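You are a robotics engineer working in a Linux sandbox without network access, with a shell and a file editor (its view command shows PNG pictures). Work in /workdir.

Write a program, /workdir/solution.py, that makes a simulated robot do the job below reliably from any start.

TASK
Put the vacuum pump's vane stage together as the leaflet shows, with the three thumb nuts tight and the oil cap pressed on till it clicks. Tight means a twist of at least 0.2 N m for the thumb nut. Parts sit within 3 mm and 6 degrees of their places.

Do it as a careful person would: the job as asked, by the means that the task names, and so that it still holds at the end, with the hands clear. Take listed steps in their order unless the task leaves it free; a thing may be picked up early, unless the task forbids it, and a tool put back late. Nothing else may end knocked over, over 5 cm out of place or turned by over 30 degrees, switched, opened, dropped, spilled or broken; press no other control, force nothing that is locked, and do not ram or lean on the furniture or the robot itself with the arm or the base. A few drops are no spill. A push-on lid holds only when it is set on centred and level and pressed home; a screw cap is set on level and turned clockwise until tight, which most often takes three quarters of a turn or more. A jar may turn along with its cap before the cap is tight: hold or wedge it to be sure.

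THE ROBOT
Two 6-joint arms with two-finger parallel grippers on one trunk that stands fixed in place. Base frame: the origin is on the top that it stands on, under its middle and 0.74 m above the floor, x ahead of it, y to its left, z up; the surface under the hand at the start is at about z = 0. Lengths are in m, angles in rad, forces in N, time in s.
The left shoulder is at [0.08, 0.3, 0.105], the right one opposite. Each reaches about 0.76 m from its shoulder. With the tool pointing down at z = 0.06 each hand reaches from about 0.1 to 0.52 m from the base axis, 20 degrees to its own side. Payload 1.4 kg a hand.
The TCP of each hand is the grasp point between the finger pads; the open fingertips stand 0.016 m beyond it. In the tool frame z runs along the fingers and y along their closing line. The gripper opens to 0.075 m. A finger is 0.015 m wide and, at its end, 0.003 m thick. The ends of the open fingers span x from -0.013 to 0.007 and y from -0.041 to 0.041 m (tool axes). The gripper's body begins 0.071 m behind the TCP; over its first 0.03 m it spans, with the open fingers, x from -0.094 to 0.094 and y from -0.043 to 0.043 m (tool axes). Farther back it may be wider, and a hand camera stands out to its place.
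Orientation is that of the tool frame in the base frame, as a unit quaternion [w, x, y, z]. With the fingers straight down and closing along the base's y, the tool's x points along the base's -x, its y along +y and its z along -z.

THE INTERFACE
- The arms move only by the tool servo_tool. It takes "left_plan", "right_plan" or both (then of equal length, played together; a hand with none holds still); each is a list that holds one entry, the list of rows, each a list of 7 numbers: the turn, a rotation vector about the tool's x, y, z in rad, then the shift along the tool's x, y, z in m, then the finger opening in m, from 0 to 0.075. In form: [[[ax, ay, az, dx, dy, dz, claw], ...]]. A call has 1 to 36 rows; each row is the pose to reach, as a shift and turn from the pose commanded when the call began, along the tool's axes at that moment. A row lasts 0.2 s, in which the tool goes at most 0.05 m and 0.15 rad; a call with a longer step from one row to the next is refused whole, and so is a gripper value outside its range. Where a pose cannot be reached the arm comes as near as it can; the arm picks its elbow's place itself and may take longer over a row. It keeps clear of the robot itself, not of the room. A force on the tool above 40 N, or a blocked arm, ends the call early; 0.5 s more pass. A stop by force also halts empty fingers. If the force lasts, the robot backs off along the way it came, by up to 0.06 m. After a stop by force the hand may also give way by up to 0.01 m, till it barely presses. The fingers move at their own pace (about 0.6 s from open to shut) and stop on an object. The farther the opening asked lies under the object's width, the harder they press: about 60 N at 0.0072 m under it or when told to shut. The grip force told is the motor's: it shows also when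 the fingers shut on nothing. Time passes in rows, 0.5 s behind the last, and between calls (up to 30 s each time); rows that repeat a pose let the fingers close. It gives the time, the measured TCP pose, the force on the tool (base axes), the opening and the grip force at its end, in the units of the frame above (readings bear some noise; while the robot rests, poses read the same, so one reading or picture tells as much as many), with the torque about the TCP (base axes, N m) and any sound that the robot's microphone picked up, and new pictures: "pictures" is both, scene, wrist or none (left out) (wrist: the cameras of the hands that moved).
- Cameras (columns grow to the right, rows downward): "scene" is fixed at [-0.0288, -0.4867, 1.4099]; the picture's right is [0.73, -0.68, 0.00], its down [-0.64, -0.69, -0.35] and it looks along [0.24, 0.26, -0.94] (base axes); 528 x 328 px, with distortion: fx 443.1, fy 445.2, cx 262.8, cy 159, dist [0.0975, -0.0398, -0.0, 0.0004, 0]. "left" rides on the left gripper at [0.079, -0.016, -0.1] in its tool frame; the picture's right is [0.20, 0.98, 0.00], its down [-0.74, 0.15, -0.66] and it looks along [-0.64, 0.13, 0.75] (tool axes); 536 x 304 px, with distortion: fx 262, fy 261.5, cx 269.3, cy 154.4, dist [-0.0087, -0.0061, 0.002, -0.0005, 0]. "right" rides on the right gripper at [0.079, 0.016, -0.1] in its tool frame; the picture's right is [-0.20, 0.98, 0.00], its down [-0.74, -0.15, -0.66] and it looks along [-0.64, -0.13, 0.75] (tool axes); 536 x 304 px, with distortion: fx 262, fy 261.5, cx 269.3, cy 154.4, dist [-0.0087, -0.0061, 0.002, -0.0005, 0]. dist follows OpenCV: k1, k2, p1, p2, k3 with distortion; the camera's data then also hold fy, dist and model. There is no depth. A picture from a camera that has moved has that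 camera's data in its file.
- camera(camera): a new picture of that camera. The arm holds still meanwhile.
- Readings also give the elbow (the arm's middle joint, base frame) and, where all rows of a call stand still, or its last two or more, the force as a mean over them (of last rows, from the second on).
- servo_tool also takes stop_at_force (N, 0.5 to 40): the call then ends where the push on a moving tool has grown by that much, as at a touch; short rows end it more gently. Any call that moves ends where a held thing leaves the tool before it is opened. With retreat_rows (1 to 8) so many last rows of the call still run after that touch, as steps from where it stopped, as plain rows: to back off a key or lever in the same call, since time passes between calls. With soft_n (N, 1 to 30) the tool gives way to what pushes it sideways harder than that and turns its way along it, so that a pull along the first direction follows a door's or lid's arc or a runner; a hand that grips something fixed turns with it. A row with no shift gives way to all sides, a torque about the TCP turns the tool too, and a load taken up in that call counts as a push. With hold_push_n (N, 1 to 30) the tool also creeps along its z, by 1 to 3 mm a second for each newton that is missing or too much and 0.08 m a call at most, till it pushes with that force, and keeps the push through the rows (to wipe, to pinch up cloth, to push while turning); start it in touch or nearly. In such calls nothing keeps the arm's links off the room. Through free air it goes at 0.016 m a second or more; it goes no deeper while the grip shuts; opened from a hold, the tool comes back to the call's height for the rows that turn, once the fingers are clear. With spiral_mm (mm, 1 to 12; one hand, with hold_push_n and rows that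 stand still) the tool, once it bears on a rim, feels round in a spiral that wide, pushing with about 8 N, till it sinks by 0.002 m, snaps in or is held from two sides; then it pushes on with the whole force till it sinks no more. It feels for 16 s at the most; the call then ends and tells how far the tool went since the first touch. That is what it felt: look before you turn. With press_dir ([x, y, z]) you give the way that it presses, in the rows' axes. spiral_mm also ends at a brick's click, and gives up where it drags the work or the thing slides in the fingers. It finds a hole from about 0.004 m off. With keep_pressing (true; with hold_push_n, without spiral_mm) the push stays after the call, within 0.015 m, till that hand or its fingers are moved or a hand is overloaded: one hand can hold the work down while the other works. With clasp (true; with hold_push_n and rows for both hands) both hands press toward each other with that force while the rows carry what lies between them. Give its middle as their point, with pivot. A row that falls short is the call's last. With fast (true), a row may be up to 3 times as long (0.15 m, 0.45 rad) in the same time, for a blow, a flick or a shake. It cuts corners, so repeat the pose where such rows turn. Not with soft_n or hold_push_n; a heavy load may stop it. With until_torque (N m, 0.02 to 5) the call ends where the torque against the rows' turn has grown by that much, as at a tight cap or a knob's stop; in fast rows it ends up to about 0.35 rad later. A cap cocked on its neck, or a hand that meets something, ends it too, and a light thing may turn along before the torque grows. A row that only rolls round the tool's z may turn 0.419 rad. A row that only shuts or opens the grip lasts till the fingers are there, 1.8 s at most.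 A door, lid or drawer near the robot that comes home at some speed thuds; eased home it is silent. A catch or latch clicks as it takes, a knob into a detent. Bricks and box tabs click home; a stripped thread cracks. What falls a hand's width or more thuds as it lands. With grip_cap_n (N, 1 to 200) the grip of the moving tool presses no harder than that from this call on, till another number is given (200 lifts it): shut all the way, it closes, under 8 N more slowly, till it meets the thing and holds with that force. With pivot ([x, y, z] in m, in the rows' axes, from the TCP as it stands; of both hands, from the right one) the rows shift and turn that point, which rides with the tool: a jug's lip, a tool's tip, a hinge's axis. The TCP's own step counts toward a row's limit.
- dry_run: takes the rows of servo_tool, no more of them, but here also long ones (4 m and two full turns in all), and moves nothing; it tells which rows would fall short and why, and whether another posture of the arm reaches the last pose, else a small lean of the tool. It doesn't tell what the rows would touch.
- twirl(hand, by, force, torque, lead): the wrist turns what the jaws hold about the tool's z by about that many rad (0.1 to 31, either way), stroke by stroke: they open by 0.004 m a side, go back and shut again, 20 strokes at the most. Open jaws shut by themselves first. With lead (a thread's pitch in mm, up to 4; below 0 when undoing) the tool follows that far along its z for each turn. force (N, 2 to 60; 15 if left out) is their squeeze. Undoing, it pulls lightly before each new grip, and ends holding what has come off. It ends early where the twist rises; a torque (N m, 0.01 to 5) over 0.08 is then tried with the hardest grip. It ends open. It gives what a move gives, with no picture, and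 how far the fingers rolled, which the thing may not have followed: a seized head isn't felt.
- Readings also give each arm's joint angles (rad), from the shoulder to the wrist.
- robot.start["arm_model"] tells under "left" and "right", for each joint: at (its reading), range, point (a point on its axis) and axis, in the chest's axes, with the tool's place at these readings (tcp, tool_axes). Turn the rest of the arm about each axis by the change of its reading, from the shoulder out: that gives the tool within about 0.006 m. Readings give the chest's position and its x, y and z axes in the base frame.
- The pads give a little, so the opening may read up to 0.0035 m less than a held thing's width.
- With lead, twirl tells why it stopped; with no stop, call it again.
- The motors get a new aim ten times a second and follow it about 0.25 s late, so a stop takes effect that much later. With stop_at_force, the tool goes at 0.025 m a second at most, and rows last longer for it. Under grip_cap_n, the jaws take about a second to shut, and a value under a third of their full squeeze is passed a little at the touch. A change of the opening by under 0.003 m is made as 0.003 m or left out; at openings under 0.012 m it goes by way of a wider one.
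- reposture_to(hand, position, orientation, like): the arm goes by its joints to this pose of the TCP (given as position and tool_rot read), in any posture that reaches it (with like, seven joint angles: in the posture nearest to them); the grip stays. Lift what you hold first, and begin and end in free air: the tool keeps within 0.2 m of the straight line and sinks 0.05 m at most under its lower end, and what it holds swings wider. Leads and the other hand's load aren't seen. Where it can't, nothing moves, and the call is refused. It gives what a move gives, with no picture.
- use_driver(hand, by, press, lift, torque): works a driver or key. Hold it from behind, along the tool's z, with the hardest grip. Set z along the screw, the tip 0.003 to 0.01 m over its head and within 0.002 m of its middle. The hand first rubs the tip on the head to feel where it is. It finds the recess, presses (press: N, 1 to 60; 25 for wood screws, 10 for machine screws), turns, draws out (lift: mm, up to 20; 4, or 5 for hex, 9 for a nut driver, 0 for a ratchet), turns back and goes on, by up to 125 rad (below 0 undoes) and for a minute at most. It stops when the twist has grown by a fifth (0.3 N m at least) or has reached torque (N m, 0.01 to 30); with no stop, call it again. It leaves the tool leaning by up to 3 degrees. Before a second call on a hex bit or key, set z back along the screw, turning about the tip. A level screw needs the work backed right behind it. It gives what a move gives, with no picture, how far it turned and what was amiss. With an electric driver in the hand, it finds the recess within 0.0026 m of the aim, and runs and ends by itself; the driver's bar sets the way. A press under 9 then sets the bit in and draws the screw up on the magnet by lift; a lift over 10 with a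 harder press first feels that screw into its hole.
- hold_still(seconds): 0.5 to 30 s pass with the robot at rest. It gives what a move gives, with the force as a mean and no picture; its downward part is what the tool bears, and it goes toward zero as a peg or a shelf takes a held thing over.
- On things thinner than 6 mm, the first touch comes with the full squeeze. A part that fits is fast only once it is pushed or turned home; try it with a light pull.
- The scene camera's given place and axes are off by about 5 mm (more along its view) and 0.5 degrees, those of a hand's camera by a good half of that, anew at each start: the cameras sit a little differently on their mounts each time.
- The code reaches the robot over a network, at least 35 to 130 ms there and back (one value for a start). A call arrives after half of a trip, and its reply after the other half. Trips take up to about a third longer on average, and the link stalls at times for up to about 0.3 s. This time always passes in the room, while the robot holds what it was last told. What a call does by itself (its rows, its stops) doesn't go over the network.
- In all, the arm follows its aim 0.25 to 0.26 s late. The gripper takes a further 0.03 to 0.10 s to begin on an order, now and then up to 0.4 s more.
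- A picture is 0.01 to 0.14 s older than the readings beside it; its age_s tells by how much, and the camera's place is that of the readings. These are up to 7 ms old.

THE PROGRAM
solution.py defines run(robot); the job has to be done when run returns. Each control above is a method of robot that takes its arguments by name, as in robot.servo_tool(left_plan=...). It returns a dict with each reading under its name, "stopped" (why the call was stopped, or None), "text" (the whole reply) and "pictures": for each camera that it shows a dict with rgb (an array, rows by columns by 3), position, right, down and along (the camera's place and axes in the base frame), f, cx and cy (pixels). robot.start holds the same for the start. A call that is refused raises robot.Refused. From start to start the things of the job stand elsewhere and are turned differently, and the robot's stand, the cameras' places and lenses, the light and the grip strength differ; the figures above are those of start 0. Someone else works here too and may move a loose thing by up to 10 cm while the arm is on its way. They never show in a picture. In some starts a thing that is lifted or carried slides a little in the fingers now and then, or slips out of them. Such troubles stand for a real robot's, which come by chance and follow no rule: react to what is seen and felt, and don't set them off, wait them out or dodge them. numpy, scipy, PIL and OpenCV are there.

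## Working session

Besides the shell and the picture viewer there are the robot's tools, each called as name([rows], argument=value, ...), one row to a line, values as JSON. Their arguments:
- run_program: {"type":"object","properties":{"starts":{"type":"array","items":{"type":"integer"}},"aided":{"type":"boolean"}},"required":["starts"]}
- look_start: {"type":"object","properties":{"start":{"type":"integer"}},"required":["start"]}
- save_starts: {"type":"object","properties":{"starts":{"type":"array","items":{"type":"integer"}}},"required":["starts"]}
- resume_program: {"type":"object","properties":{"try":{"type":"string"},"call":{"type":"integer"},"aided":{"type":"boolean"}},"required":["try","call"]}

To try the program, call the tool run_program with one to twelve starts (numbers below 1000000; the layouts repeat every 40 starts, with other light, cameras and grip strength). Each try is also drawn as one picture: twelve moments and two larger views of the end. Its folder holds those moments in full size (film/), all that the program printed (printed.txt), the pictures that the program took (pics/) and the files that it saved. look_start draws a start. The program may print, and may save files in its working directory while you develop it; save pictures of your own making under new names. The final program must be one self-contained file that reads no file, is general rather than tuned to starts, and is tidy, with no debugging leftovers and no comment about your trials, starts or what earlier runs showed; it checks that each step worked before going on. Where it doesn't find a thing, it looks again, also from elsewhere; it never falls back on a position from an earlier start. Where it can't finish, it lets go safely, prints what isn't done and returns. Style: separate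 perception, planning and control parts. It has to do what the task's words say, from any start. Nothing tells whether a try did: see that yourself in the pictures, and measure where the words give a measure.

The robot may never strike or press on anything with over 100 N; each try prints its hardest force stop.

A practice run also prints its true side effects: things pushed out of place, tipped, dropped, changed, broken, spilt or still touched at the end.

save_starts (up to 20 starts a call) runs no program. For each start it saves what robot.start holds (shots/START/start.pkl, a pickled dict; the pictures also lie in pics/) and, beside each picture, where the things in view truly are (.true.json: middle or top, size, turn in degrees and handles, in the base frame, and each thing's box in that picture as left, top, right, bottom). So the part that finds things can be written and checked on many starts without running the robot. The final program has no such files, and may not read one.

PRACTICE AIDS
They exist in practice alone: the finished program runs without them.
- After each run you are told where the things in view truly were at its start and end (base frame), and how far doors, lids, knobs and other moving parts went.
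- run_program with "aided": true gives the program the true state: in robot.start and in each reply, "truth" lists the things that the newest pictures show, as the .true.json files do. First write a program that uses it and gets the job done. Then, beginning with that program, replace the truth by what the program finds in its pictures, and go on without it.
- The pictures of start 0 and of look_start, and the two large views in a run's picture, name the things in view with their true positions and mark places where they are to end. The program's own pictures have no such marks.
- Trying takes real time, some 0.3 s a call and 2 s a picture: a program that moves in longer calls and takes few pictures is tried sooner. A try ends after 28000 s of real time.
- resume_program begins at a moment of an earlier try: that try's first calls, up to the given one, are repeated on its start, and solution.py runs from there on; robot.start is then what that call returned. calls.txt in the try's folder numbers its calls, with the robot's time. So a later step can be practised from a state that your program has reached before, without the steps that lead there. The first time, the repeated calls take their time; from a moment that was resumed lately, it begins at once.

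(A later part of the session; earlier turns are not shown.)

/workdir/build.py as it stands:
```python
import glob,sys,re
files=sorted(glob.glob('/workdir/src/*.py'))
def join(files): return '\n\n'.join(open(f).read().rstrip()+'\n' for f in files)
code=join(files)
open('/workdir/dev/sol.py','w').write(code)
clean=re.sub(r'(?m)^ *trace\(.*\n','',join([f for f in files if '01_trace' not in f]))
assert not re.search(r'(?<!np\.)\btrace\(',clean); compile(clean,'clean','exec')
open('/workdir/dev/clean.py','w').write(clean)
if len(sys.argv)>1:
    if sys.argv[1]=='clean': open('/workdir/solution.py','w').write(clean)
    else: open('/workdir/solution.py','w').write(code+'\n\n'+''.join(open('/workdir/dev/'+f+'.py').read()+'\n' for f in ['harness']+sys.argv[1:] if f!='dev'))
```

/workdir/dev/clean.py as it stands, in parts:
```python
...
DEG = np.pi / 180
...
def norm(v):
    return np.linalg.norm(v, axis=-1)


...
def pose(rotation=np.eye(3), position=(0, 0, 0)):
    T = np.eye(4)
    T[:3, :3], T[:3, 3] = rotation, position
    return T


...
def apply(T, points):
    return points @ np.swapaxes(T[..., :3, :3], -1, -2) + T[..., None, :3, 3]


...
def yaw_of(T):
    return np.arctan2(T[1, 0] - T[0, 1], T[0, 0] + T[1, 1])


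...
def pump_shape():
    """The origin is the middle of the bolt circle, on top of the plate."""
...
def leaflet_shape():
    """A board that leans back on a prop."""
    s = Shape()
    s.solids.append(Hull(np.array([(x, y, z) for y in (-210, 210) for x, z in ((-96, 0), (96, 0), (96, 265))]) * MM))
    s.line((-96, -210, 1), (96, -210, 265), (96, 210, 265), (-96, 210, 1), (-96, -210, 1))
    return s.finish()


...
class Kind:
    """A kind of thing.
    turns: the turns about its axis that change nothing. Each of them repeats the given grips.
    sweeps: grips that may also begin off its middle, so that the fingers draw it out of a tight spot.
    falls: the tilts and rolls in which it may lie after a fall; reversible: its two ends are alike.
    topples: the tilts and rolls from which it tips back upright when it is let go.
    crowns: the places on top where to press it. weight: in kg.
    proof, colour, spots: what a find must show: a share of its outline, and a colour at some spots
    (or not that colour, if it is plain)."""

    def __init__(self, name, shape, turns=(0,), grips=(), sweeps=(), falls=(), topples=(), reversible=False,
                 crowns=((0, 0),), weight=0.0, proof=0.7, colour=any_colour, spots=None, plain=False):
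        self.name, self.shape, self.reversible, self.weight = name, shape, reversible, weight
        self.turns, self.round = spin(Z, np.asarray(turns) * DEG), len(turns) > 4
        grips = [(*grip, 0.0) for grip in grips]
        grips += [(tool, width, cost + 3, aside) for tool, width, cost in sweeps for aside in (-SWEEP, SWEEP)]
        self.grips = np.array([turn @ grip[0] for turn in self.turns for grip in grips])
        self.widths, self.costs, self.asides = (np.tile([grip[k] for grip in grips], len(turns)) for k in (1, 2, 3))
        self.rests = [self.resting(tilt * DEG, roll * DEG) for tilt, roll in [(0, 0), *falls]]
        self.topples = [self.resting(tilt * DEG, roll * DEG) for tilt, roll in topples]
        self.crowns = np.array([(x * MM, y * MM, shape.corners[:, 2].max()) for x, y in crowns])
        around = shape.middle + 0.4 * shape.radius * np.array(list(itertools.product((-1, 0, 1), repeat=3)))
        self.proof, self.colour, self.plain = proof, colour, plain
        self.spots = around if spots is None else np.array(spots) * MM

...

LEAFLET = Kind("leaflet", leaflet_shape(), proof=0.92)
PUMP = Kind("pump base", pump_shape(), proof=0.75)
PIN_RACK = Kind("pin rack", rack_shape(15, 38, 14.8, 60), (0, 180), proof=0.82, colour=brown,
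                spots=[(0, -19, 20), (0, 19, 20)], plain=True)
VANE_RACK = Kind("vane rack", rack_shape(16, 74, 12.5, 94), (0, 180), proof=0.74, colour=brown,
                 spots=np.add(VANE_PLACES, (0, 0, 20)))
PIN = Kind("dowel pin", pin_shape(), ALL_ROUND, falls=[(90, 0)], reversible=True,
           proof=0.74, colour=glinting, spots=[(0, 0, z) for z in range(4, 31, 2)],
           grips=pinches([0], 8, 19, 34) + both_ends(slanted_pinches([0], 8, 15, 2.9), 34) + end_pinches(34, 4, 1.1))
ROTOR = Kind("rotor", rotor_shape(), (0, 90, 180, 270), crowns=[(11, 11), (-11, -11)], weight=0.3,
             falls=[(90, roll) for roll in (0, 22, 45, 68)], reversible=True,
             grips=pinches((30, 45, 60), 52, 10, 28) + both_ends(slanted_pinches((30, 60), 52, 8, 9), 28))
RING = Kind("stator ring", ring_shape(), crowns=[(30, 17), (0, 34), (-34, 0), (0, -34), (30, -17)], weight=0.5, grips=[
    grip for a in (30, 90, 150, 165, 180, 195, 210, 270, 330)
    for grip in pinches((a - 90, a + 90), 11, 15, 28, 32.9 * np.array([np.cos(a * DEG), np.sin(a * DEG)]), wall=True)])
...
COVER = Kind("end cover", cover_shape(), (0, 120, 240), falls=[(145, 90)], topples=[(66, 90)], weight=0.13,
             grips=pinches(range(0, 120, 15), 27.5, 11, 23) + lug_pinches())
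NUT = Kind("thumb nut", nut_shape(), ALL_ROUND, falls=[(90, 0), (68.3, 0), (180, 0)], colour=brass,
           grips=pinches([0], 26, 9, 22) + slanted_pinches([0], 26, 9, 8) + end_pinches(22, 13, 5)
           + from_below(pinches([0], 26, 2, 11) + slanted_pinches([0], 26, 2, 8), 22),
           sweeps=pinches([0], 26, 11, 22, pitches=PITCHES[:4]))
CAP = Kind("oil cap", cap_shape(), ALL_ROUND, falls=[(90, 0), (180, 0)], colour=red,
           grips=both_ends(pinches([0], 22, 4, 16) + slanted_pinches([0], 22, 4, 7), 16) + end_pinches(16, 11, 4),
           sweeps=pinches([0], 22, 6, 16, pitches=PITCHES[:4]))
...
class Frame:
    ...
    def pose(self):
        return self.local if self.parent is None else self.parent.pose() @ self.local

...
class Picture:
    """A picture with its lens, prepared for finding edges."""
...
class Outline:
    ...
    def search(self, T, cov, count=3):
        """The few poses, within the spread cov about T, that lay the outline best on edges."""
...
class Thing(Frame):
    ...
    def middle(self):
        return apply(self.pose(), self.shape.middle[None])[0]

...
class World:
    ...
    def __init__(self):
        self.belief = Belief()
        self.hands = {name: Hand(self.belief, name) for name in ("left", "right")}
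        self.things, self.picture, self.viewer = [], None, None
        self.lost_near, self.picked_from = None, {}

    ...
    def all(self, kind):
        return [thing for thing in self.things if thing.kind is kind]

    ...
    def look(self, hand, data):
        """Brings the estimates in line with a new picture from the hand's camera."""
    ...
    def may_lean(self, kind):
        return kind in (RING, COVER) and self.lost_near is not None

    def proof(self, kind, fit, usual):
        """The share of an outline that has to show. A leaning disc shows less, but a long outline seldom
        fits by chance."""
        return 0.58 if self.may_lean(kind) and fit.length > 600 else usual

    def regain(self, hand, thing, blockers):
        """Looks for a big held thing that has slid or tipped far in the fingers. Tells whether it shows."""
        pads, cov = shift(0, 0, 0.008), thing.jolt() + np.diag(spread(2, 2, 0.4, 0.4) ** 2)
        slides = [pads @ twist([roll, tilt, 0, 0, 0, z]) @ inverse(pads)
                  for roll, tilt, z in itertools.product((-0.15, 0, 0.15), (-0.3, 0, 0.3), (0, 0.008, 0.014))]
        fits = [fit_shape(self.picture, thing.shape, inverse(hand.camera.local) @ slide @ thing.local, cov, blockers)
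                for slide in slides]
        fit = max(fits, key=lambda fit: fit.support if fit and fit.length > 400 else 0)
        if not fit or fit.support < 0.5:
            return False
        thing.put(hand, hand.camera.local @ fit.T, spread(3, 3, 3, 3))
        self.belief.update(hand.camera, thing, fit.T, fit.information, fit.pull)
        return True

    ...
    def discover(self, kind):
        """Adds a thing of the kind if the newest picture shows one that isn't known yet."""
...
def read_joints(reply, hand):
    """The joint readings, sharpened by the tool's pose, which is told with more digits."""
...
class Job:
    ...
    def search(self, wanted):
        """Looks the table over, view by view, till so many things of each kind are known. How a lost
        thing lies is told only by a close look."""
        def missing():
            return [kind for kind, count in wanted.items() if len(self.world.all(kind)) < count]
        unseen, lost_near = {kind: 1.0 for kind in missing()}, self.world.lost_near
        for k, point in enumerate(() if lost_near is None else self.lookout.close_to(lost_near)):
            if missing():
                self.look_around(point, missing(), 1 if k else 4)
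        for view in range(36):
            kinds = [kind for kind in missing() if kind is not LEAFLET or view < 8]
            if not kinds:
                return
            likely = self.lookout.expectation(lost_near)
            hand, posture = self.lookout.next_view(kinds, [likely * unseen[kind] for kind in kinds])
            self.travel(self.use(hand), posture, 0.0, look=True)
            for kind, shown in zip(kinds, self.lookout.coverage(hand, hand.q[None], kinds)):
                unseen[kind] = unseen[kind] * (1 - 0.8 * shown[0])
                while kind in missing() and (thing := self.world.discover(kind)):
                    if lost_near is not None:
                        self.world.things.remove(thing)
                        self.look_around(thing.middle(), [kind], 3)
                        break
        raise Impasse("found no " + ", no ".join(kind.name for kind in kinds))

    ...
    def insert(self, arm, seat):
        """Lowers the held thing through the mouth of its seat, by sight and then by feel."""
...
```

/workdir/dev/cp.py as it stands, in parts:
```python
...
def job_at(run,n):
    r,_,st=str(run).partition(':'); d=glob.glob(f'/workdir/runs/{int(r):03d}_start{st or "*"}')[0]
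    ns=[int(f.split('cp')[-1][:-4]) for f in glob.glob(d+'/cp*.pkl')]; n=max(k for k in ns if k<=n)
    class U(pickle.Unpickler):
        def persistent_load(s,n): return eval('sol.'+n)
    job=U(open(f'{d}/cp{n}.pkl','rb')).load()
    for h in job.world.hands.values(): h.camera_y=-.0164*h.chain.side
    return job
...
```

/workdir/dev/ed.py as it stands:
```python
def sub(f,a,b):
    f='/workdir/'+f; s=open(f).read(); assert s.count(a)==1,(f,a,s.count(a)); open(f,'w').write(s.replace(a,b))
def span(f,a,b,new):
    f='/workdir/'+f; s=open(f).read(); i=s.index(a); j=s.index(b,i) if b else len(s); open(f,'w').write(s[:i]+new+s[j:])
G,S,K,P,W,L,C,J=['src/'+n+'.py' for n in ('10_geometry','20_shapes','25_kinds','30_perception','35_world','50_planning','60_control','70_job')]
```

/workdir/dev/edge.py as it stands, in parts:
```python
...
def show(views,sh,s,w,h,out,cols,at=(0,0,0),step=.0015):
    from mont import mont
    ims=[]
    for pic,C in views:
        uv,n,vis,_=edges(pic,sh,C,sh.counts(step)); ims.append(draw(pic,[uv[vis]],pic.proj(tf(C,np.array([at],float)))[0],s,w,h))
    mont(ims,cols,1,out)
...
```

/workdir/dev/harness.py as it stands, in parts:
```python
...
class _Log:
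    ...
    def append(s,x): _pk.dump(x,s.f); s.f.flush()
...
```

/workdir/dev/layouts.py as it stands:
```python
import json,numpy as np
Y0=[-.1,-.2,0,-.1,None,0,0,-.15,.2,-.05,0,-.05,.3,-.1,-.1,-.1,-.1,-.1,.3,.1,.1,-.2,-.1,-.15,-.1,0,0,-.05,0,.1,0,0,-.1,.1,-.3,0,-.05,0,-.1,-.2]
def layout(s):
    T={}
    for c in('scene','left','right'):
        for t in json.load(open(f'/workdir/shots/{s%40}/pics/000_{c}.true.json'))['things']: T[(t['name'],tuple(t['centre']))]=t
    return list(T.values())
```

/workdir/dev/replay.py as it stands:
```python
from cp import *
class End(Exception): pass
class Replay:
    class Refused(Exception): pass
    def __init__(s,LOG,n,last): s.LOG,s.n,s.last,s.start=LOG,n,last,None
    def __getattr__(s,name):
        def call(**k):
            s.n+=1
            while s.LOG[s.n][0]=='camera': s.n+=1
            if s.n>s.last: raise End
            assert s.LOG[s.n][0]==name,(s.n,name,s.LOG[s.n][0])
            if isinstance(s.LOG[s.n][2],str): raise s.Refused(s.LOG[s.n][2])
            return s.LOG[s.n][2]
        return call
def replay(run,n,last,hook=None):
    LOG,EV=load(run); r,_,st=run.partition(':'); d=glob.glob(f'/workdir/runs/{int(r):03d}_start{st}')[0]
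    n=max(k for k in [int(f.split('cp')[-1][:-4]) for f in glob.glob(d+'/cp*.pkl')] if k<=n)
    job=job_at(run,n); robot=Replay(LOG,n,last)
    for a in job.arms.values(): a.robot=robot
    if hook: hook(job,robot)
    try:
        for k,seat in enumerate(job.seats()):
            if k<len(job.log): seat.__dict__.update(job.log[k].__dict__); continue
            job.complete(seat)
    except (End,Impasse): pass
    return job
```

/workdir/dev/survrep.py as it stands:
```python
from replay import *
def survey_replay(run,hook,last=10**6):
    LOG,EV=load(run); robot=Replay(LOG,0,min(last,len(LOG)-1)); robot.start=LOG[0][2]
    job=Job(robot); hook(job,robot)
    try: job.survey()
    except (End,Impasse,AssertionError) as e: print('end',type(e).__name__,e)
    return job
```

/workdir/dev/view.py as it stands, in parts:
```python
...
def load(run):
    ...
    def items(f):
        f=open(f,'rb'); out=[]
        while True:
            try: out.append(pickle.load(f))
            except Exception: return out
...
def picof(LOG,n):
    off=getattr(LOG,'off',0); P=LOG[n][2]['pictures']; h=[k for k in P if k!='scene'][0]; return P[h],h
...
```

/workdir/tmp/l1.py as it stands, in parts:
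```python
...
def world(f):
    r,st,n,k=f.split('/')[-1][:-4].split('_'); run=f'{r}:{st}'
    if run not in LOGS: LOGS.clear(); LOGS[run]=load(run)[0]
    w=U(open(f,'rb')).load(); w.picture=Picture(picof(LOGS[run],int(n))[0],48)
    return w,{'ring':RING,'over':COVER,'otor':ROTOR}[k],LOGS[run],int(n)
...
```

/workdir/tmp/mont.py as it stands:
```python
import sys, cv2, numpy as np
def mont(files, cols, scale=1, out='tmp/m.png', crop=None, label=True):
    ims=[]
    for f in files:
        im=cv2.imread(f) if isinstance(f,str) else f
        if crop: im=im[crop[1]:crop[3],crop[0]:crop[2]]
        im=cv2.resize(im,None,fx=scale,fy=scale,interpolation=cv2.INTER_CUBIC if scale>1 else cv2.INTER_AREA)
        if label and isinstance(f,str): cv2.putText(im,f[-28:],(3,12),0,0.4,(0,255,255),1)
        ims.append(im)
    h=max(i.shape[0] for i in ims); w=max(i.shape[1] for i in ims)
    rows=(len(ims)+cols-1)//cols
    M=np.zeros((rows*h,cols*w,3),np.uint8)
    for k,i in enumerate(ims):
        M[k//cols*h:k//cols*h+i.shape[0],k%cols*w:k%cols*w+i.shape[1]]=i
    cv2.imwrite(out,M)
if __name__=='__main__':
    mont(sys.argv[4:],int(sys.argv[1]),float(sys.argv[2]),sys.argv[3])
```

```bash
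cd /workdir && rm -rf src_bak10 && cp -r src src_bak10 && python - <<'E'
import sys; sys.path.insert(0,'/workdir/dev')
from ed import *
sub(K,'''    proof, colour, spots: what a find must show: a share of its outline, and a colour at some spots
    (or not that colour, if it is plain)."""''','''    proof, colour, spots: what a find must show: a share of its outline, and a colour at some spots
    (or not that colour, if it is plain). lenience: how much less of a share does after a long search."""''')
sub(K,'''weight=0.0, proof=0.7, colour=any_colour''','''weight=0.0, proof=0.7, lenience=0.13, colour=any_colour''')
sub(K,'''        self.proof, self.colour, self.plain = proof, colour, plain''','''        self.proof, self.lenience, self.colour, self.plain = proof, lenience, colour, plain''')
sub(K,'''leaflet_shape(), proof=0.92)''','''leaflet_shape(), proof=0.92, lenience=0.0)''')
sub(K,'''pump_shape(), proof=0.75)''','''pump_shape(), proof=0.75, lenience=0.1)''')
sub(K,'''proof=0.82, colour=brown''','''proof=0.82, lenience=0.06, colour=brown''')
sub(K,'''(0, 180), proof=0.74, colour=brown''','''(0, 180), proof=0.74, lenience=0.0, colour=brown''')
sub(K,'''proof=0.74, colour=glinting''','''proof=0.74, lenience=0.06, colour=glinting''')
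sub(W,'''        self.lost_near, self.picked_from = None, {}''','''        self.lost_near, self.picked_from, self.lenience = None, {}, {}''')
span(W,'''        """The share of an outline that has to show.''','''
    def regain''','''        """The share of an outline that has to show. A leaning disc shows less, but a long outline seldom
        fits by chance."""
        return min(usual - self.lenience.get(kind, 0.0), 0.58 if self.may_lean(kind) and fit.length > 600 else 1.0)
''')
sub(J,'''        """Looks the table over, view by view, till so many things of each kind are known. How a lost
        thing lies is told only by a close look."""''','''        """Looks the table over, view by view, till so many things of each kind are known. A soft picture
        or a flat light hides some edges, so less proof will do as time goes on. How a lost thing lies is
        told only by a close look."""''')
sub(J,'''                unseen[kind] = unseen[kind] * (1 - 0.8 * shown[0])
''','''                unseen[kind] = unseen[kind] * (1 - 0.8 * shown[0])
                self.world.lenience[kind] = kind.lenience * np.interp(view, (4, 11, 30), (0, 0.55, 1))
''')
E
python build.py full && awk 'length>120' dev/clean.py; cat > tmp/c5.py <<'E'
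import sys; sys.path.insert(0,'/workdir/dev')
from survrep import *
from layouts import *
# false fits in all survey pictures, with everything else known
NAME={'oil cap':CAP,'thumb nut':NUT,'end cover':COVER,'stator ring':RING,'slotted rotor':ROTOR}
import collections
F=collections.defaultdict(list)
for run in sys.argv[1:]:
    LOG,EV=load(run); job=job_at(run,999); w=job.world; w.lenience={}
    conv=w.is_convincing; known={k:[t.middle() for t in w.all(k)] for k in (CAP,NUT,COVER,RING,ROTOR,PUMP,PIN_RACK)}
    for n,e in enumerate(LOG):
        if n<5 or not isinstance(e[2],dict) or not e[2].get('pictures') or n>45: continue
        p,name=picof(LOG,n); hand=w.hands[name]; hand.q=read_joints(e[2],hand); hand.gap=e[2][name+'_finger_gap']; hand.errors[2]=0
        w.picture,w.viewer=Picture(p,48),hand; things=w.things
        for kind in known:
            w.things=[t for t in things if t.kind is not kind]
            def c(kind,fit):
                sup=fit.support; w.lenience[kind]=kind.lenience
                ok=conv(kind,fit); T=hand.camera.pose()@fit.T; m=apply(T,kind.shape.middle[None])[0]
                bad=min(norm(m-x) for x in known[kind])>.03 or kind is PUMP and abs(yaw_of(T))>.3
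                if ok and bad: F[kind.name].append((round(float(sup),2),run,n,(m[:2]*100).round().tolist(),round(yaw_of(T)/DEG)))
                return False
            w.is_convincing=c; w.discover(kind)
        w.things=things
for k,v in F.items(): print(k,sorted(v)[::-1][:8])
E
(OMP_NUM_THREADS=1 python tmp/c5.py 49:62 49:63 49:50 49:49 49:56 49:201 > tmp/f1 & OMP_NUM_THREADS=1 python tmp/c5.py 48:100 49:211 49:214 49:217 49:225 49:233 > tmp/f2; wait) 2>&1 | tail -5; cat tmp/f1 tmp/f2
```

```text
           ~~~~~^^^^^^^
  File "/workdir/dev/view.py", line 20, in picof
    off=getattr(LOG,'off',0); P=LOG[n][2]['pictures']; h=[k for k in P if k!='scene'][0]; return P[h],h
                                                         ~~~~~~~~~~~~~~~~~~~~~~~~~~~~^^^
IndexError: list index out of range
```

```bash
cd /workdir && sed -i "s/not e\[2\].get('pictures') or n>45/not set(e[2].get('pictures') or ())-{'scene'} or n>45/" tmp/c5.py && (OMP_NUM_THREADS=1 python tmp/c5.py 49:62 49:63 49:50 49:49 49:56 49:201 > tmp/f1 & OMP_NUM_THREADS=1 python tmp/c5.py 48:100 49:211 49:214 49:217 49:225 49:233 > tmp/f2; wait) 2>&1 | tail -5; cat tmp/f1 tmp/f2
```

```text
oil cap [(0.57, '48:100', 12, [52.0, -47.0], 0)]
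```

run_program(starts=[68,100,62,63,211,103], aided=true)

```text
start 68: the program ran to its end; ended at 1555 s after 679 calls; force stops 0; side effects: none; picture: runs/050_start68/film.png
truly, at the start (base frame, m): dowel pin middle [0.38, 0.332, 0.021], turned -90.0 degrees; dowel pin middle [0.38, 0.288, 0.021], turned -90.0 degrees; slotted rotor middle [0.512, 0.276, 0.014], turned -34.0 degrees; stator ring middle [0.18, -0.099, 0.014], turned 29.0 degrees; vane middle [0.23, -0.183, 0.018], turned 0.0 degrees; vane middle [0.23, -0.221, 0.018], turned 0.0 degrees; vane middle [0.23, -0.259, 0.018], turned 0.0 degrees; vane middle [0.23, -0.297, 0.018], turned 0.0 degrees; end cover middle [0.358, -0.38, 0.016], turned 97.0 degrees; thumb nut middle [0.325, -0.13, 0.011], turned -157.0 degrees; thumb nut middle [0.415, 0.056, 0.011], turned -158.0 degrees; thumb nut middle [0.448, -0.102, 0.011], turned 15.0 degrees; oil cap middle [0.308, 0.166, 0.008], turned 147.0 degrees; leaflet middle [0.615, -0.206, 0.133], turned -97.0 degrees; oil can middle [0.66, 0.5, 0.093], turned -75.0 degrees; parts bin middle [0.62, -0.58, 0.063], turned -92.0 degrees
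truly, at the end (base frame, m): dowel pin middle [0.323, -0.041, 0.057], turned -108.0 degrees; stator ring middle [0.309, 0.0, 0.066], turned -90.0 degrees; end cover middle [0.295, 0.009, 0.095], turned 30.0 degrees; thumb nut middle [0.347, 0.0, 0.099], turned 21.0 degrees; thumb nut middle [0.277, 0.041, 0.099], turned -112.0 degrees; thumb nut middle [0.277, -0.041, 0.099], turned 14.0 degrees; oil cap middle [0.3, 0.001, 0.11], turned -93.0 degrees
The vane stage is together, the nuts are tight and the cap is on.

start 100: the program ran to its end; ended at 1410 s after 544 calls; force stops 0; side effects: none; picture: runs/050_start100/film.png
truly, at the start (base frame, m): dowel pin middle [0.38, 0.432, 0.021], turned -90.0 degrees; dowel pin middle [0.38, 0.388, 0.021], turned -90.0 degrees; slotted rotor middle [0.412, 0.516, 0.014], turned -1.0 degrees; stator ring middle [0.149, 0.072, 0.014], turned 169.0 degrees; vane middle [0.23, -0.083, 0.018], turned 0.0 degrees; vane middle [0.23, -0.121, 0.018], turned 0.0 degrees; vane middle [0.23, -0.159, 0.018], turned 0.0 degrees; vane middle [0.23, -0.197, 0.018], turned 0.0 degrees; end cover middle [0.342, -0.16, 0.016], turned -4.0 degrees; thumb nut middle [0.141, -0.177, 0.011], turned -18.0 degrees; thumb nut middle [0.194, -0.019, 0.011], turned -92.0 degrees; thumb nut middle [0.324, -0.035, 0.011], turned 150.0 degrees; oil cap middle [0.308, 0.489, 0.008], turned 104.0 degrees; leaflet middle [0.585, -0.164, 0.133], turned -82.0 degrees; parts bin middle [0.62, -0.48, 0.063], turned -92.0 degrees; oil can middle [0.66, 0.6, 0.093], turned -75.0 degrees
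truly, at the end (base frame, m): dowel pin middle [0.323, 0.141, 0.057], turned -105.0 degrees; dowel pin middle [0.323, 0.06, 0.057], turned 108.0 degrees; stator ring middle [0.309, 0.101, 0.066], turned -90.0 degrees; end cover middle [0.296, 0.109, 0.095], turned 30.0 degrees; thumb nut middle [0.277, 0.059, 0.099], turned 108.0 degrees; thumb nut middle [0.347, 0.1, 0.099], turned -99.0 degrees; thumb nut middle [0.277, 0.141, 0.099], turned 165.0 degrees; oil cap middle [0.3, 0.1, 0.11], turned 162.0 degrees
The vane stage is together, the nuts are tight and the cap is on.

start 62: the program ran to its end; ended at 1517 s after 601 calls; force stops 0; side effects: none; picture: runs/050_start62/film.png
truly, at the start (base frame, m): dowel pin middle [0.38, 0.232, 0.021], turned -90.0 degrees; dowel pin middle [0.38, 0.188, 0.021], turned -90.0 degrees; slotted rotor middle [0.207, 0.233, 0.014], turned -16.0 degrees; stator ring middle [0.12, -0.104, 0.014], turned 91.0 degrees; vane middle [0.23, -0.283, 0.018], turned 0.0 degrees; vane middle [0.23, -0.321, 0.018], turned 0.0 degrees; vane middle [0.23, -0.359, 0.018], turned 0.0 degrees; vane middle [0.23, -0.397, 0.018], turned 0.0 degrees; end cover middle [0.324, -0.554, 0.016], turned 61.0 degrees; thumb nut middle [0.432, -0.263, 0.011], turned 28.0 degrees; thumb nut middle [0.295, -0.374, 0.011], turned 78.0 degrees; thumb nut middle [0.382, -0.232, 0.011], turned 62.0 degrees; oil cap middle [0.463, -0.08, 0.008], turned 63.0 degrees; leaflet middle [0.617, -0.349, 0.133], turned -90.0 degrees; oil can middle [0.66, 0.4, 0.093], turned -75.0 degrees
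truly, at the end (base frame, m): dowel pin middle [0.323, -0.141, 0.057], turned -17.0 degrees; dowel pin middle [0.323, -0.059, 0.057], turned -47.0 degrees; stator ring middle [0.309, -0.1, 0.066], turned -90.0 degrees; end cover middle [0.31, -0.099, 0.095], turned -90.0 degrees; thumb nut middle [0.347, -0.1, 0.099], turned -20.0 degrees; thumb nut middle [0.277, -0.141, 0.099], turned 96.0 degrees; oil cap middle [0.3, -0.099, 0.11], turned -11.0 degrees; leaflet middle [0.617, -0.349, 0.133], turned -90.0 degrees
The vane stage is together, the nuts are tight and the cap is on.

start 63: the program ran to its end; ended at 1763 s after 787 calls; force stops 0; side effects: none; picture: runs/050_start63/film.png
truly, at the start (base frame, m): dowel pin middle [0.38, 0.182, 0.021], turned -90.0 degrees; dowel pin middle [0.38, 0.138, 0.021], turned -90.0 degrees; slotted rotor middle [0.224, 0.177, 0.014], turned -79.0 degrees; stator ring middle [0.403, 0.024, 0.014], turned -9.0 degrees; vane middle [0.23, -0.333, 0.018], turned 0.0 degrees; vane middle [0.23, -0.371, 0.018], turned 0.0 degrees; vane middle [0.23, -0.409, 0.018], turned 0.0 degrees; vane middle [0.23, -0.447, 0.018], turned 0.0 degrees; end cover middle [0.406, -0.317, 0.016], turned -75.0 degrees; thumb nut middle [0.14, -0.149, 0.011], turned 159.0 degrees; thumb nut middle [0.131, -0.331, 0.011], turned 91.0 degrees; thumb nut middle [0.378, -0.146, 0.011], turned 47.0 degrees; oil cap middle [0.186, -0.01, 0.008], turned -86.0 degrees; oil can middle [0.66, 0.35, 0.093], turned -75.0 degrees; leaflet middle [0.605, -0.326, 0.133], turned -95.0 degrees
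truly, at the end (base frame, m): dowel pin middle [0.323, -0.109, 0.057], turned -17.0 degrees; stator ring middle [0.309, -0.15, 0.066], turned -90.0 degrees; end cover middle [0.296, -0.141, 0.095], turned 30.0 degrees; thumb nut middle [0.347, -0.15, 0.099], turned -92.0 degrees; thumb nut middle [0.277, -0.191, 0.099], turned 126.0 degrees; thumb nut middle [0.277, -0.109, 0.099], turned -104.0 degrees; oil cap middle [0.3, -0.15, 0.11], turned -144.0 degrees; leaflet middle [0.605, -0.326, 0.133], turned -95.0 degrees
dowel pin: the fingers do not get to it
thumb nut: the fingers do not get to it
thumb nut: the fingers do not get to it
thumb nut: the fingers do not get to it
thumb nut: the fingers do not get to it
thumb nut: no grip on it is left to try
The vane stage is together, the nuts are tight and the cap is on.

start 211: the program ran to its end; ended at 1605 s after 785 calls; force stops 0; side effects: none; picture: runs/050_start211/film.png
truly, at the start (base frame, m): dowel pin middle [0.38, 0.282, 0.021], turned -90.0 degrees; dowel pin middle [0.38, 0.238, 0.021], turned -90.0 degrees; slotted rotor middle [0.118, -0.075, 0.014], turned 54.0 degrees; stator ring middle [0.575, 0.264, 0.014], turned 58.0 degrees; end cover middle [0.443, -0.343, 0.016], turned 112.0 degrees; thumb nut middle [0.331, -0.219, 0.011], turned 86.0 degrees; thumb nut middle [0.409, -0.222, 0.011], turned 79.0 degrees; thumb nut middle [0.176, -0.199, 0.011], turned 89.0 degrees; oil cap middle [0.398, 0.061, 0.008], turned -42.0 degrees; leaflet middle [0.629, -0.264, 0.133], turned -92.0 degrees; oil can middle [0.66, 0.45, 0.093], turned -75.0 degrees; parts bin middle [0.62, -0.63, 0.063], turned -92.0 degrees
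truly, at the end (base frame, m): dowel pin middle [0.323, -0.009, 0.057], turned -120.0 degrees; stator ring middle [0.309, -0.05, 0.066], turned -90.0 degrees; end cover middle [0.295, -0.058, 0.096], turned 150.0 degrees; thumb nut middle [0.277, -0.091, 0.099], turned 156.0 degrees; thumb nut middle [0.277, -0.009, 0.099], turned 81.0 degrees; thumb nut middle [0.347, -0.05, 0.099], turned 29.0 degrees; oil cap middle [0.3, -0.049, 0.11], turned -74.0 degrees
The vane stage is together, the nuts are tight and the cap is on.

start 103: the program ran to its end; ended at 1708 s after 786 calls; force stops 0; side effects: none; picture: runs/050_start103/film.png
truly, at the start (base frame, m): dowel pin middle [0.38, 0.182, 0.021], turned -90.0 degrees; slotted rotor middle [0.224, 0.177, 0.014], turned -79.0 degrees; stator ring middle [0.403, 0.024, 0.014], turned -9.0 degrees; vane middle [0.23, -0.333, 0.018], turned 0.0 degrees; vane middle [0.23, -0.371, 0.018], turned 0.0 degrees; vane middle [0.23, -0.409, 0.018], turned 0.0 degrees; vane middle [0.23, -0.447, 0.018], turned 0.0 degrees; end cover middle [0.406, -0.317, 0.016], turned -75.0 degrees; thumb nut middle [0.14, -0.149, 0.011], turned 159.0 degrees; thumb nut middle [0.131, -0.331, 0.011], turned 91.0 degrees; thumb nut middle [0.378, -0.146, 0.011], turned 47.0 degrees; oil cap middle [0.186, -0.01, 0.008], turned -86.0 degrees; oil can middle [0.66, 0.35, 0.093], turned -75.0 degrees; leaflet middle [0.605, -0.326, 0.133], turned -95.0 degrees
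truly, at the end (base frame, m): dowel pin middle [0.323, -0.109, 0.057], turned -4.0 degrees; stator ring middle [0.309, -0.15, 0.066], turned -90.0 degrees; end cover middle [0.31, -0.149, 0.095], turned -90.0 degrees; thumb nut middle [0.347, -0.15, 0.099], turned -110.0 degrees; thumb nut middle [0.277, -0.109, 0.099], turned -60.0 degrees; thumb nut middle [0.277, -0.191, 0.099], turned -83.0 degrees; oil cap middle [0.3, -0.149, 0.11], turned -176.0 degrees; leaflet middle [0.605, -0.326, 0.133], turned -95.0 degrees
thumb nut: the fingers do not get to it
thumb nut: the fingers do not get to it
thumb nut: the fingers do not get to it
thumb nut: the fingers do not get to it
thumb nut: no grip on it is left to try
The vane stage is together, the nuts are tight and the cap is on.
```

```bash
cd /workdir && for s in 68 100 62 63 211 103; do grep -m1 CHECKPOINT runs/050_start$s/trace.txt; done | tr '\n' ' '; n=$(grep -m1 "TROUBLE" runs/050_start103/trace.txt | tr -d '[' | cut -d']' -f1); echo first $n; dev/tr 50:103 $((n-14)) $((n+95)) | cut -c1-210 | head -120
```

```text
[29] CHECKPOINT [49] CHECKPOINT [68] CHECKPOINT [61] CHECKPOINT [20] CHECKPOINT [18] CHECKPOINT first 384
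[370] wring 62 0.46 0.42
[372] stroke 0.46 [ 1.1 -0.3 -0. ] [ 0.3  0.5 -0.8]
[374] DONE thumb nut
[374] CHECKPOINT
[375]   dry every row is in reach
[375] grip thumb nut right yaw -30 pitch -20 -20 26 aside 0.0 open 33 room 2 0.06
[376] at grip [-0.09  0.16  0.56 -0.51 -1.05  0.91]
[376] at grip [ -0.09   0.16   0.56 -20.96  -1.25  57.32]
[378] at grip [  3.15  -1.58  -2.12 -15.19   0.31  37.63]
[380] at grip [  3.41  -1.54  -1.67 -15.63  -0.34  38.49]
[382] at grip [  3.48  -1.46  -1.35 -15.79  -0.51  38.57]
[384] at grip [  3.39  -1.4   -1.28 -15.76  -0.56  38.65]
[384] TROUBLE the fingers do not get to it
[388]   dry every row is in reach
[388] grip thumb nut right yaw -15 pitch -20 -20 26 aside 0.0 open 36 room 4 0.06
[389] at grip [ 1.67  3.47  0.78 11.73 -7.94 -3.74]
[391] at grip [ 1.95  3.72  1.53 15.57 -7.63 -4.07]
[393] at grip [ 2.03  3.82  0.51 15.79 -9.04 -3.67]
[395] at grip [ 1.82  3.3   1.2  14.62 -6.98 -5.57]
[395] TROUBLE the fingers do not get to it
[399]   dry every row is in reach
[399] grip thumb nut right yaw -45 pitch -20 -20 26 aside 0.0 open 30 room 0 0.06
[400] at grip [-0.61 -0.38  0.08  0.7   1.04 -2.68]
[402] at grip [-0.45 -0.26 -0.63  0.34  0.25 -1.29]
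[402] at grip [ -0.45  -0.26  -0.63 -20.52   0.87  54.96]
[403] at grip [  2.22  -2.81  -1.67 -16.3    1.96  39.16]
[405] at grip [  2.64  -2.5   -1.56 -16.01   1.79  39.19]
[407] at grip [  2.65  -2.48  -1.54 -16.02   1.74  39.18]
[409] at grip [  2.64  -2.45  -1.52 -16.01   1.73  39.16]
[409] TROUBLE the fingers do not get to it
[413]   dry every row is in reach
[413] grip thumb nut right yaw -60 pitch -30 -30 26 aside 0.019 open 75 room 10 0.03
[414] at grip [-0.42 -0.54  0.02 -1.29 -1.08  0.19]
[414] at grip [ -0.42  -0.54   0.02 -16.53  -0.9   26.03]
[416]   servo_tool right rows 7 t 846.9 gap 0.0749 F [0.6, -0.7, -0.8] M [-0.02, 0.01, 0.0]  {'right hand out of reach, approached as far as the arm can': "row 1 (row 1: the arm would meet the robot's
[416] at grip [ -0.52  -0.57   0.1  -16.71  -0.99  26.3 ]
[418]   servo_tool right rows 7 t 848.7 gap 0.0749 F [0.3, 0.2, -0.1] M [-0.02, 0.0, 0.03]  {'right hand out of reach, approached as far as the arm can': "row 1 (row 1: the arm would meet the robot's 
[418] at grip [ -0.51  -0.59   0.1  -16.83  -1.05  26.54]
[420]   servo_tool right rows 7 t 850.5 gap 0.0749 F [0.1, 0.4, -0.2] M [-0.01, 0.03, 0.01]  {'right hand out of reach, approached as far as the arm can': "row 1 (row 1: the arm would meet the robot's
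[420] at grip [ -0.51  -0.61   0.11 -16.92  -1.09  26.7 ]
[420] TROUBLE the fingers do not get to it
[423]   servo_tool right rows 7 t 854.7 gap 0.0749 F [0.2, -0.3, -0.6] M [-0.03, -0.05, -0.02]  {'right hand out of reach, approached as far as the arm can': "row 3 (row 3: the arm would meet the robo
[425]   dry right hand would fall short: row 7, 8, 9, 10, 11 (row 7: the arm would meet the robot's body; short by 0.005 m and 0.035 rad; no c
[426]   dry right hand would fall short: row 10, 11 (row 10: the arm would meet the robot's body; short by 0.017 m and 0.0 rad; no clear postu
[427]   dry right hand would fall short: row 35, 36 (row 35: the arm would meet the robot's body; short by 0.004 m and 0.017 rad; no clear pos
[428]   dry right hand would fall short: row 33, 34, 35, 36 (row 33: the arm would meet the robot's body; short by 0.008 m and 0.052 rad; no c
[428] TROUBLE no grip on it is left to try
[429]   servo_tool right rows 7 t 858.3 gap 0.0749 F [-0.1, 0.1, -1.3] M [-0.02, -0.03, -0.01]  {'right hand out of reach, approached as far as the arm can': "row 2 (row 2: the arm would meet the robo
[434]   dry every row is in reach
[434] fish out thumb nut right [ 112. -334.   11.] [ -0.91  17.5  -50.67  19.21  11.68  13.26]
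[435] at grip [ 0.39 -0.06  0.11 -4.94  1.94 14.4 ]
[437] at grip [-0.07  0.09 -0.06  0.15  0.    0.55]
[437] at grip [-0.07  0.09 -0.06 -3.67  2.11 14.91]
[438] at grip [-0.06 -0.17  0.3   0.42  0.21  0.2 ]
[441] presented [0.  0.6 0. ] [-1.4  1.8 14.2]
[443] at 4 [-0.1  0.5  0. ] [-1.2  0.4  1.9]
[444] at 4 [-0.4  0.4 -0. ] [-0.3 -0.2  2.4]
[445] at -2 [ 0.2 -0.1  0. ] [ 0.2 -0.   1.6]
[449]   dry every row is in reach
[449] grip thumb nut right yaw -41 pitch 20 20 26 aside 0.0 open 42 room 40 0.03
[450] at grip [-0.04  0.29  0.24 -0.09  0.02 -1.92]
[450] at grip [-0.04  0.29  0.24 10.32  0.08 26.22]
[452] at grip [ 0.25 -0.18 -0.15 -0.35  0.04  2.27]
[453] at grip [-0.14  0.36 -0.48  0.33  0.59 -0.26]
[454] gap 25.0 26.0
[455] in hand [ 0.15  1.24  0.24 -0.22 -0.03  0.64]
[456] presented [ 0.2 -0.2 -0. ] [-0.4 -2.3 33.3]
[458] at 19 [-0.2  0.2  0. ] [-0.7 -0.  18. ]
[459] at 8 [ 0.2 -0.4  0. ] [-1.  -0.9 14.8]
[460]   servo_tool right rows 2 t 941.3 gap 0.025 F [-0.9, 0.2, 1.3] M [-0.12, 0.03, -0.03] stopped in row 2 (right hand): it sank and bears again, or is held from two sides; the commanded pose is now
[460] spiral [ 1.  0. -0.] [1.8 0.  6.7]
[463] left True [ 0.3  1.1 -0. ] [ 0.8 -0.2  6.8]
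[464] at grip [ 0.09 -0.49 -0.72  6.04 -0.17 29.47]
[466] at grip [-0.42 -0.03  0.66  0.76  1.31  2.56]
[467] at grip [ 0.37 -0.13 -0.74 -0.14  0.51 -0.57]
[468] gap 24.6 26.0
[472] stroke 0.00 [ 0.9  1.2 -0. ] [-0.2  0.2  7. ]
[472] at grip [-0.1  -0.59 -0.44 -1.49 -0.45  0.97]
[474] gap 25.0 26.0
[478] stroke 0.00 [ 0.9  1.2 -0. ] [-0.3  0.2  6.4]
[478] at grip [ 0.1  -0.32 -0.48 -0.82 -0.52  0.74]
```

```bash
cd /workdir && dev/tr 50:103 375 416 v | grep -E "servo|repos|see thumb" | cut -c1-150 | head -60; python dev/view.py 50:103 376 378 389 403 414 435 -c 3 -s 0.9
```

```text
[376]   servo_tool right rows 25 t 782.3 gap 0.0335 F [1.6, 0.5, 1.2] M [-0.05, 0.0, 0.01]  
[376]      see thumb nut sup 0.50 len  296 chi   2.8 [ 0.1  0.1 -0.  -0.   0.2  0.3]
[376]      see thumb nut sup 0.60 len  200 chi   3.0 [-0.  -0.  -0.   0.2 -0.2  0. ]
[377]   reposture_to right rows 0 t 783.4 gap 0.0335 F [-0.1, 0.1, -0.6] M [-0.02, 0.02, 0.01]  
[378]   servo_tool right rows 10 t 786.0 gap 0.0331 F [7.1, -2.5, 17.4] M [-0.24, 0.3, 0.1]  
[378]      see thumb nut sup 0.57 len  294 chi  24.7 [ 2.  -0.8  0.9  0.2  1.   0.3]
[378]      see thumb nut sup 0.58 len  218 chi  16.8 [-0.  -0.  -0.   0.3 -0.7  0.1]
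[379]   reposture_to right rows 0 t 787.1 gap 0.0331 F [1.9, -0.6, 4.6] M [-0.07, 0.04, 0.05]  
[380]   servo_tool right rows 8 t 789.4 gap 0.0331 F [6.5, -4.1, 18.9] M [-0.22, 0.35, 0.13]  
[380]      see thumb nut sup 0.49 len  296 chi   0.6 [ 0.1 -0.  -0.  -0.  -0.1  0.1]
[380]      see thumb nut sup 0.57 len  216 chi   2.4 [-0.   0.  -0.  -0.2 -0.1  0. ]
[381]   reposture_to right rows 0 t 790.4 gap 0.0331 F [3.1, -0.8, 4.4] M [-0.05, 0.07, 0.06]  
[382]   servo_tool right rows 8 t 792.7 gap 0.0335 F [4.0, -4.6, 17.3] M [-0.24, 0.3, 0.15]  
[382]      see thumb nut sup 0.52 len  296 chi   1.3 [ 0.1 -0.  -0.  -0.1 -0.   0. ]
[382]      see thumb nut sup 0.55 len  218 chi   1.0 [-0.  -0.  -0.  -0.1 -0.1  0. ]
[383]   reposture_to right rows 0 t 793.8 gap 0.0335 F [2.4, -0.3, 4.0] M [-0.06, 0.05, 0.04]  
[384]   servo_tool right rows 8 t 796.0 gap 0.0335 F [4.1, -4.1, 18.0] M [-0.21, 0.27, 0.1]  
[384]      see thumb nut sup 0.55 len  294 chi  25.2 [ 1.7  0.  -0.2 -0.   0.5  0.9]
[384]      see thumb nut sup 0.55 len  218 chi   1.4 [-0.  -0.   0.  -0.2  0.   0. ]
[385]   reposture_to right rows 0 t 797.1 gap 0.0335 F [1.7, -0.6, 5.4] M [-0.08, 0.07, 0.04]  
[386]   servo_tool right rows 7 t 799.1 gap 0.0335 F [0.7, 0.8, -0.2] M [0.0, -0.02, 0.02]  
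[387]   servo_tool right rows 7 t 801.2 gap 0.0335 F [0.8, 0.0, -0.9] M [0.01, -0.07, 0.01]  
[389]   servo_tool right rows 7 t 804.1 gap 0.0363 F [-2.0, -0.1, -0.5] M [0.05, -0.11, 0.0]  
[389]      see thumb nut sup 0.55 len  296 chi   8.2 [-0.2  0.   0.   0.4 -0.   0.3]
[389]      see thumb nut sup 0.56 len  208 chi   9.3 [ 0.  -0.   0.   0.1  0.6  0.1]
[390]   reposture_to right rows 0 t 805.1 gap 0.0363 F [1.8, 0.4, 0.5] M [-0.02, -0.06, -0.05]  
[391]   servo_tool right rows 6 t 807.0 gap 0.0363 F [-0.1, 0.6, 1.0] M [0.03, -0.06, 0.01]  
[391]      see thumb nut sup 0.54 len  296 chi   4.4 [ 0.1 -0.2 -0.  -0.2 -0.1  0.1]
[391]      see thumb nut sup 0.57 len  216 chi   2.6 [-0.   0.  -0.  -0.2 -0.   0. ]
[392]   reposture_to right rows 0 t 808.0 gap 0.0363 F [1.1, 0.1, 0.6] M [-0.02, -0.02, 0.0]  
[393]   servo_tool right rows 6 t 809.8 gap 0.0363 F [-0.2, 1.0, -0.5] M [0.04, -0.09, -0.02]  
[393]      see thumb nut sup 0.57 len  300 chi   3.0 [ 0.  -0.3 -0.  -0.1 -0.1  0. ]
[393]      see thumb nut sup 0.56 len  218 chi   1.7 [-0.  -0.  -0.  -0.2  0.   0. ]
[394]   reposture_to right rows 0 t 810.9 gap 0.0363 F [0.0, 1.0, -0.5] M [0.02, -0.02, 0.0]  
[395]   servo_tool right rows 6 t 812.7 gap 0.0363 F [-0.1, 0.2, 0.7] M [0.05, -0.07, -0.01]  
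[395]      see thumb nut sup 0.59 len  294 chi   2.8 [-0.  -0.2 -0.  -0.1 -0.1  0.1]
[395]      see thumb nut sup 0.61 len  216 chi   5.1 [-0.  -0.  -0.   0.3 -0.2  0. ]
[396]   reposture_to right rows 0 t 813.7 gap 0.0363 F [1.5, 0.9, 0.3] M [0.01, -0.03, 0.03]  
[397]   servo_tool right rows 5 t 815.4 gap 0.0363 F [-1.2, -0.1, 0.2] M [-0.02, -0.06, 0.05]  
[398]   servo_tool right rows 5 t 817.0 gap 0.0363 F [1.2, 1.1, 1.3] M [0.01, 0.04, 0.02]  
[400]   servo_tool right rows 9 t 820.4 gap 0.0304 F [1.7, 0.7, 0.4] M [-0.02, 0.02, 0.02]  
[400]      see thumb nut sup 0.60 len  304 chi   8.5 [-0.1 -0.2  0.  -0.2  0.2 -0. ]
[400]      see thumb nut sup 0.59 len  204 chi   1.9 [-0.  -0.   0.   0.2 -0.   0.1]
[401]   reposture_to right rows 0 t 821.4 gap 0.0304 F [0.4, 0.1, 0.2] M [-0.01, 0.0, 0.0]  
[402]   servo_tool right rows 5 t 823.0 gap 0.0304 F [-0.1, 0.1, 0.1] M [-0.01, -0.01, 0.01]  
[402]      see thumb nut sup 0.60 len  304 chi   6.6 [-0.2 -0.1  0.   0.1  0.2  0.1]
[402]      see thumb nut sup 0.68 len  202 chi   5.6 [-0.  -0.   0.   0.3  0.1  0.1]
[403]   servo_tool right rows 9 t 825.8 gap 0.0304 F [6.4, -5.6, 18.3] M [-0.28, 0.37, 0.13]  
[403]      see thumb nut sup 0.62 len  304 chi  10.2 [-0.1 -0.6  0.3  2.   1.1 -3.7]
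[403]      see thumb nut sup 0.62 len  210 chi   4.7 [-0.1 -0.1 -0.   0.3 -0.5  0.2]
[404]   reposture_to right rows 0 t 826.9 gap 0.0304 F [0.6, 0.3, 4.0] M [-0.09, 0.06, 0.05]  
[405]   servo_tool right rows 8 t 829.2 gap 0.0304 F [4.8, -4.8, 19.6] M [-0.22, 0.36, 0.15]  
[405]      see thumb nut sup 0.60 len  300 chi   1.9 [-0.2  0.  -0.  -0.   0.1 -0.4]
[405]      see thumb nut sup 0.62 len  210 chi   8.0 [-0.  -0.  -0.   0.2 -0.4  0. ]
[406]   reposture_to right rows 0 t 830.3 gap 0.0304 F [1.2, 0.0, 3.9] M [-0.06, 0.05, 0.04]  
[407]   servo_tool right rows 8 t 832.6 gap 0.0304 F [5.0, -6.5, 19.9] M [-0.21, 0.37, 0.15]  
[407]      see thumb nut sup 0.59 len  304 chi   0.9 [-0.2  0.  -0.  -0.  -0.  -0.2]
[407]      see thumb nut sup 0.65 len  210 chi   9.9 [-0.  -0.  -0.   0.3 -0.4  0. ]
[408]   reposture_to right rows 0 t 833.6 gap 0.0304 F [1.6, -0.8, 4.5] M [-0.07, 0.08, 0.03]  
[409]   servo_tool right rows 8 t 835.9 gap 0.0304 F [4.5, -6.5, 19.4] M [-0.24, 0.35, 0.12]  
```

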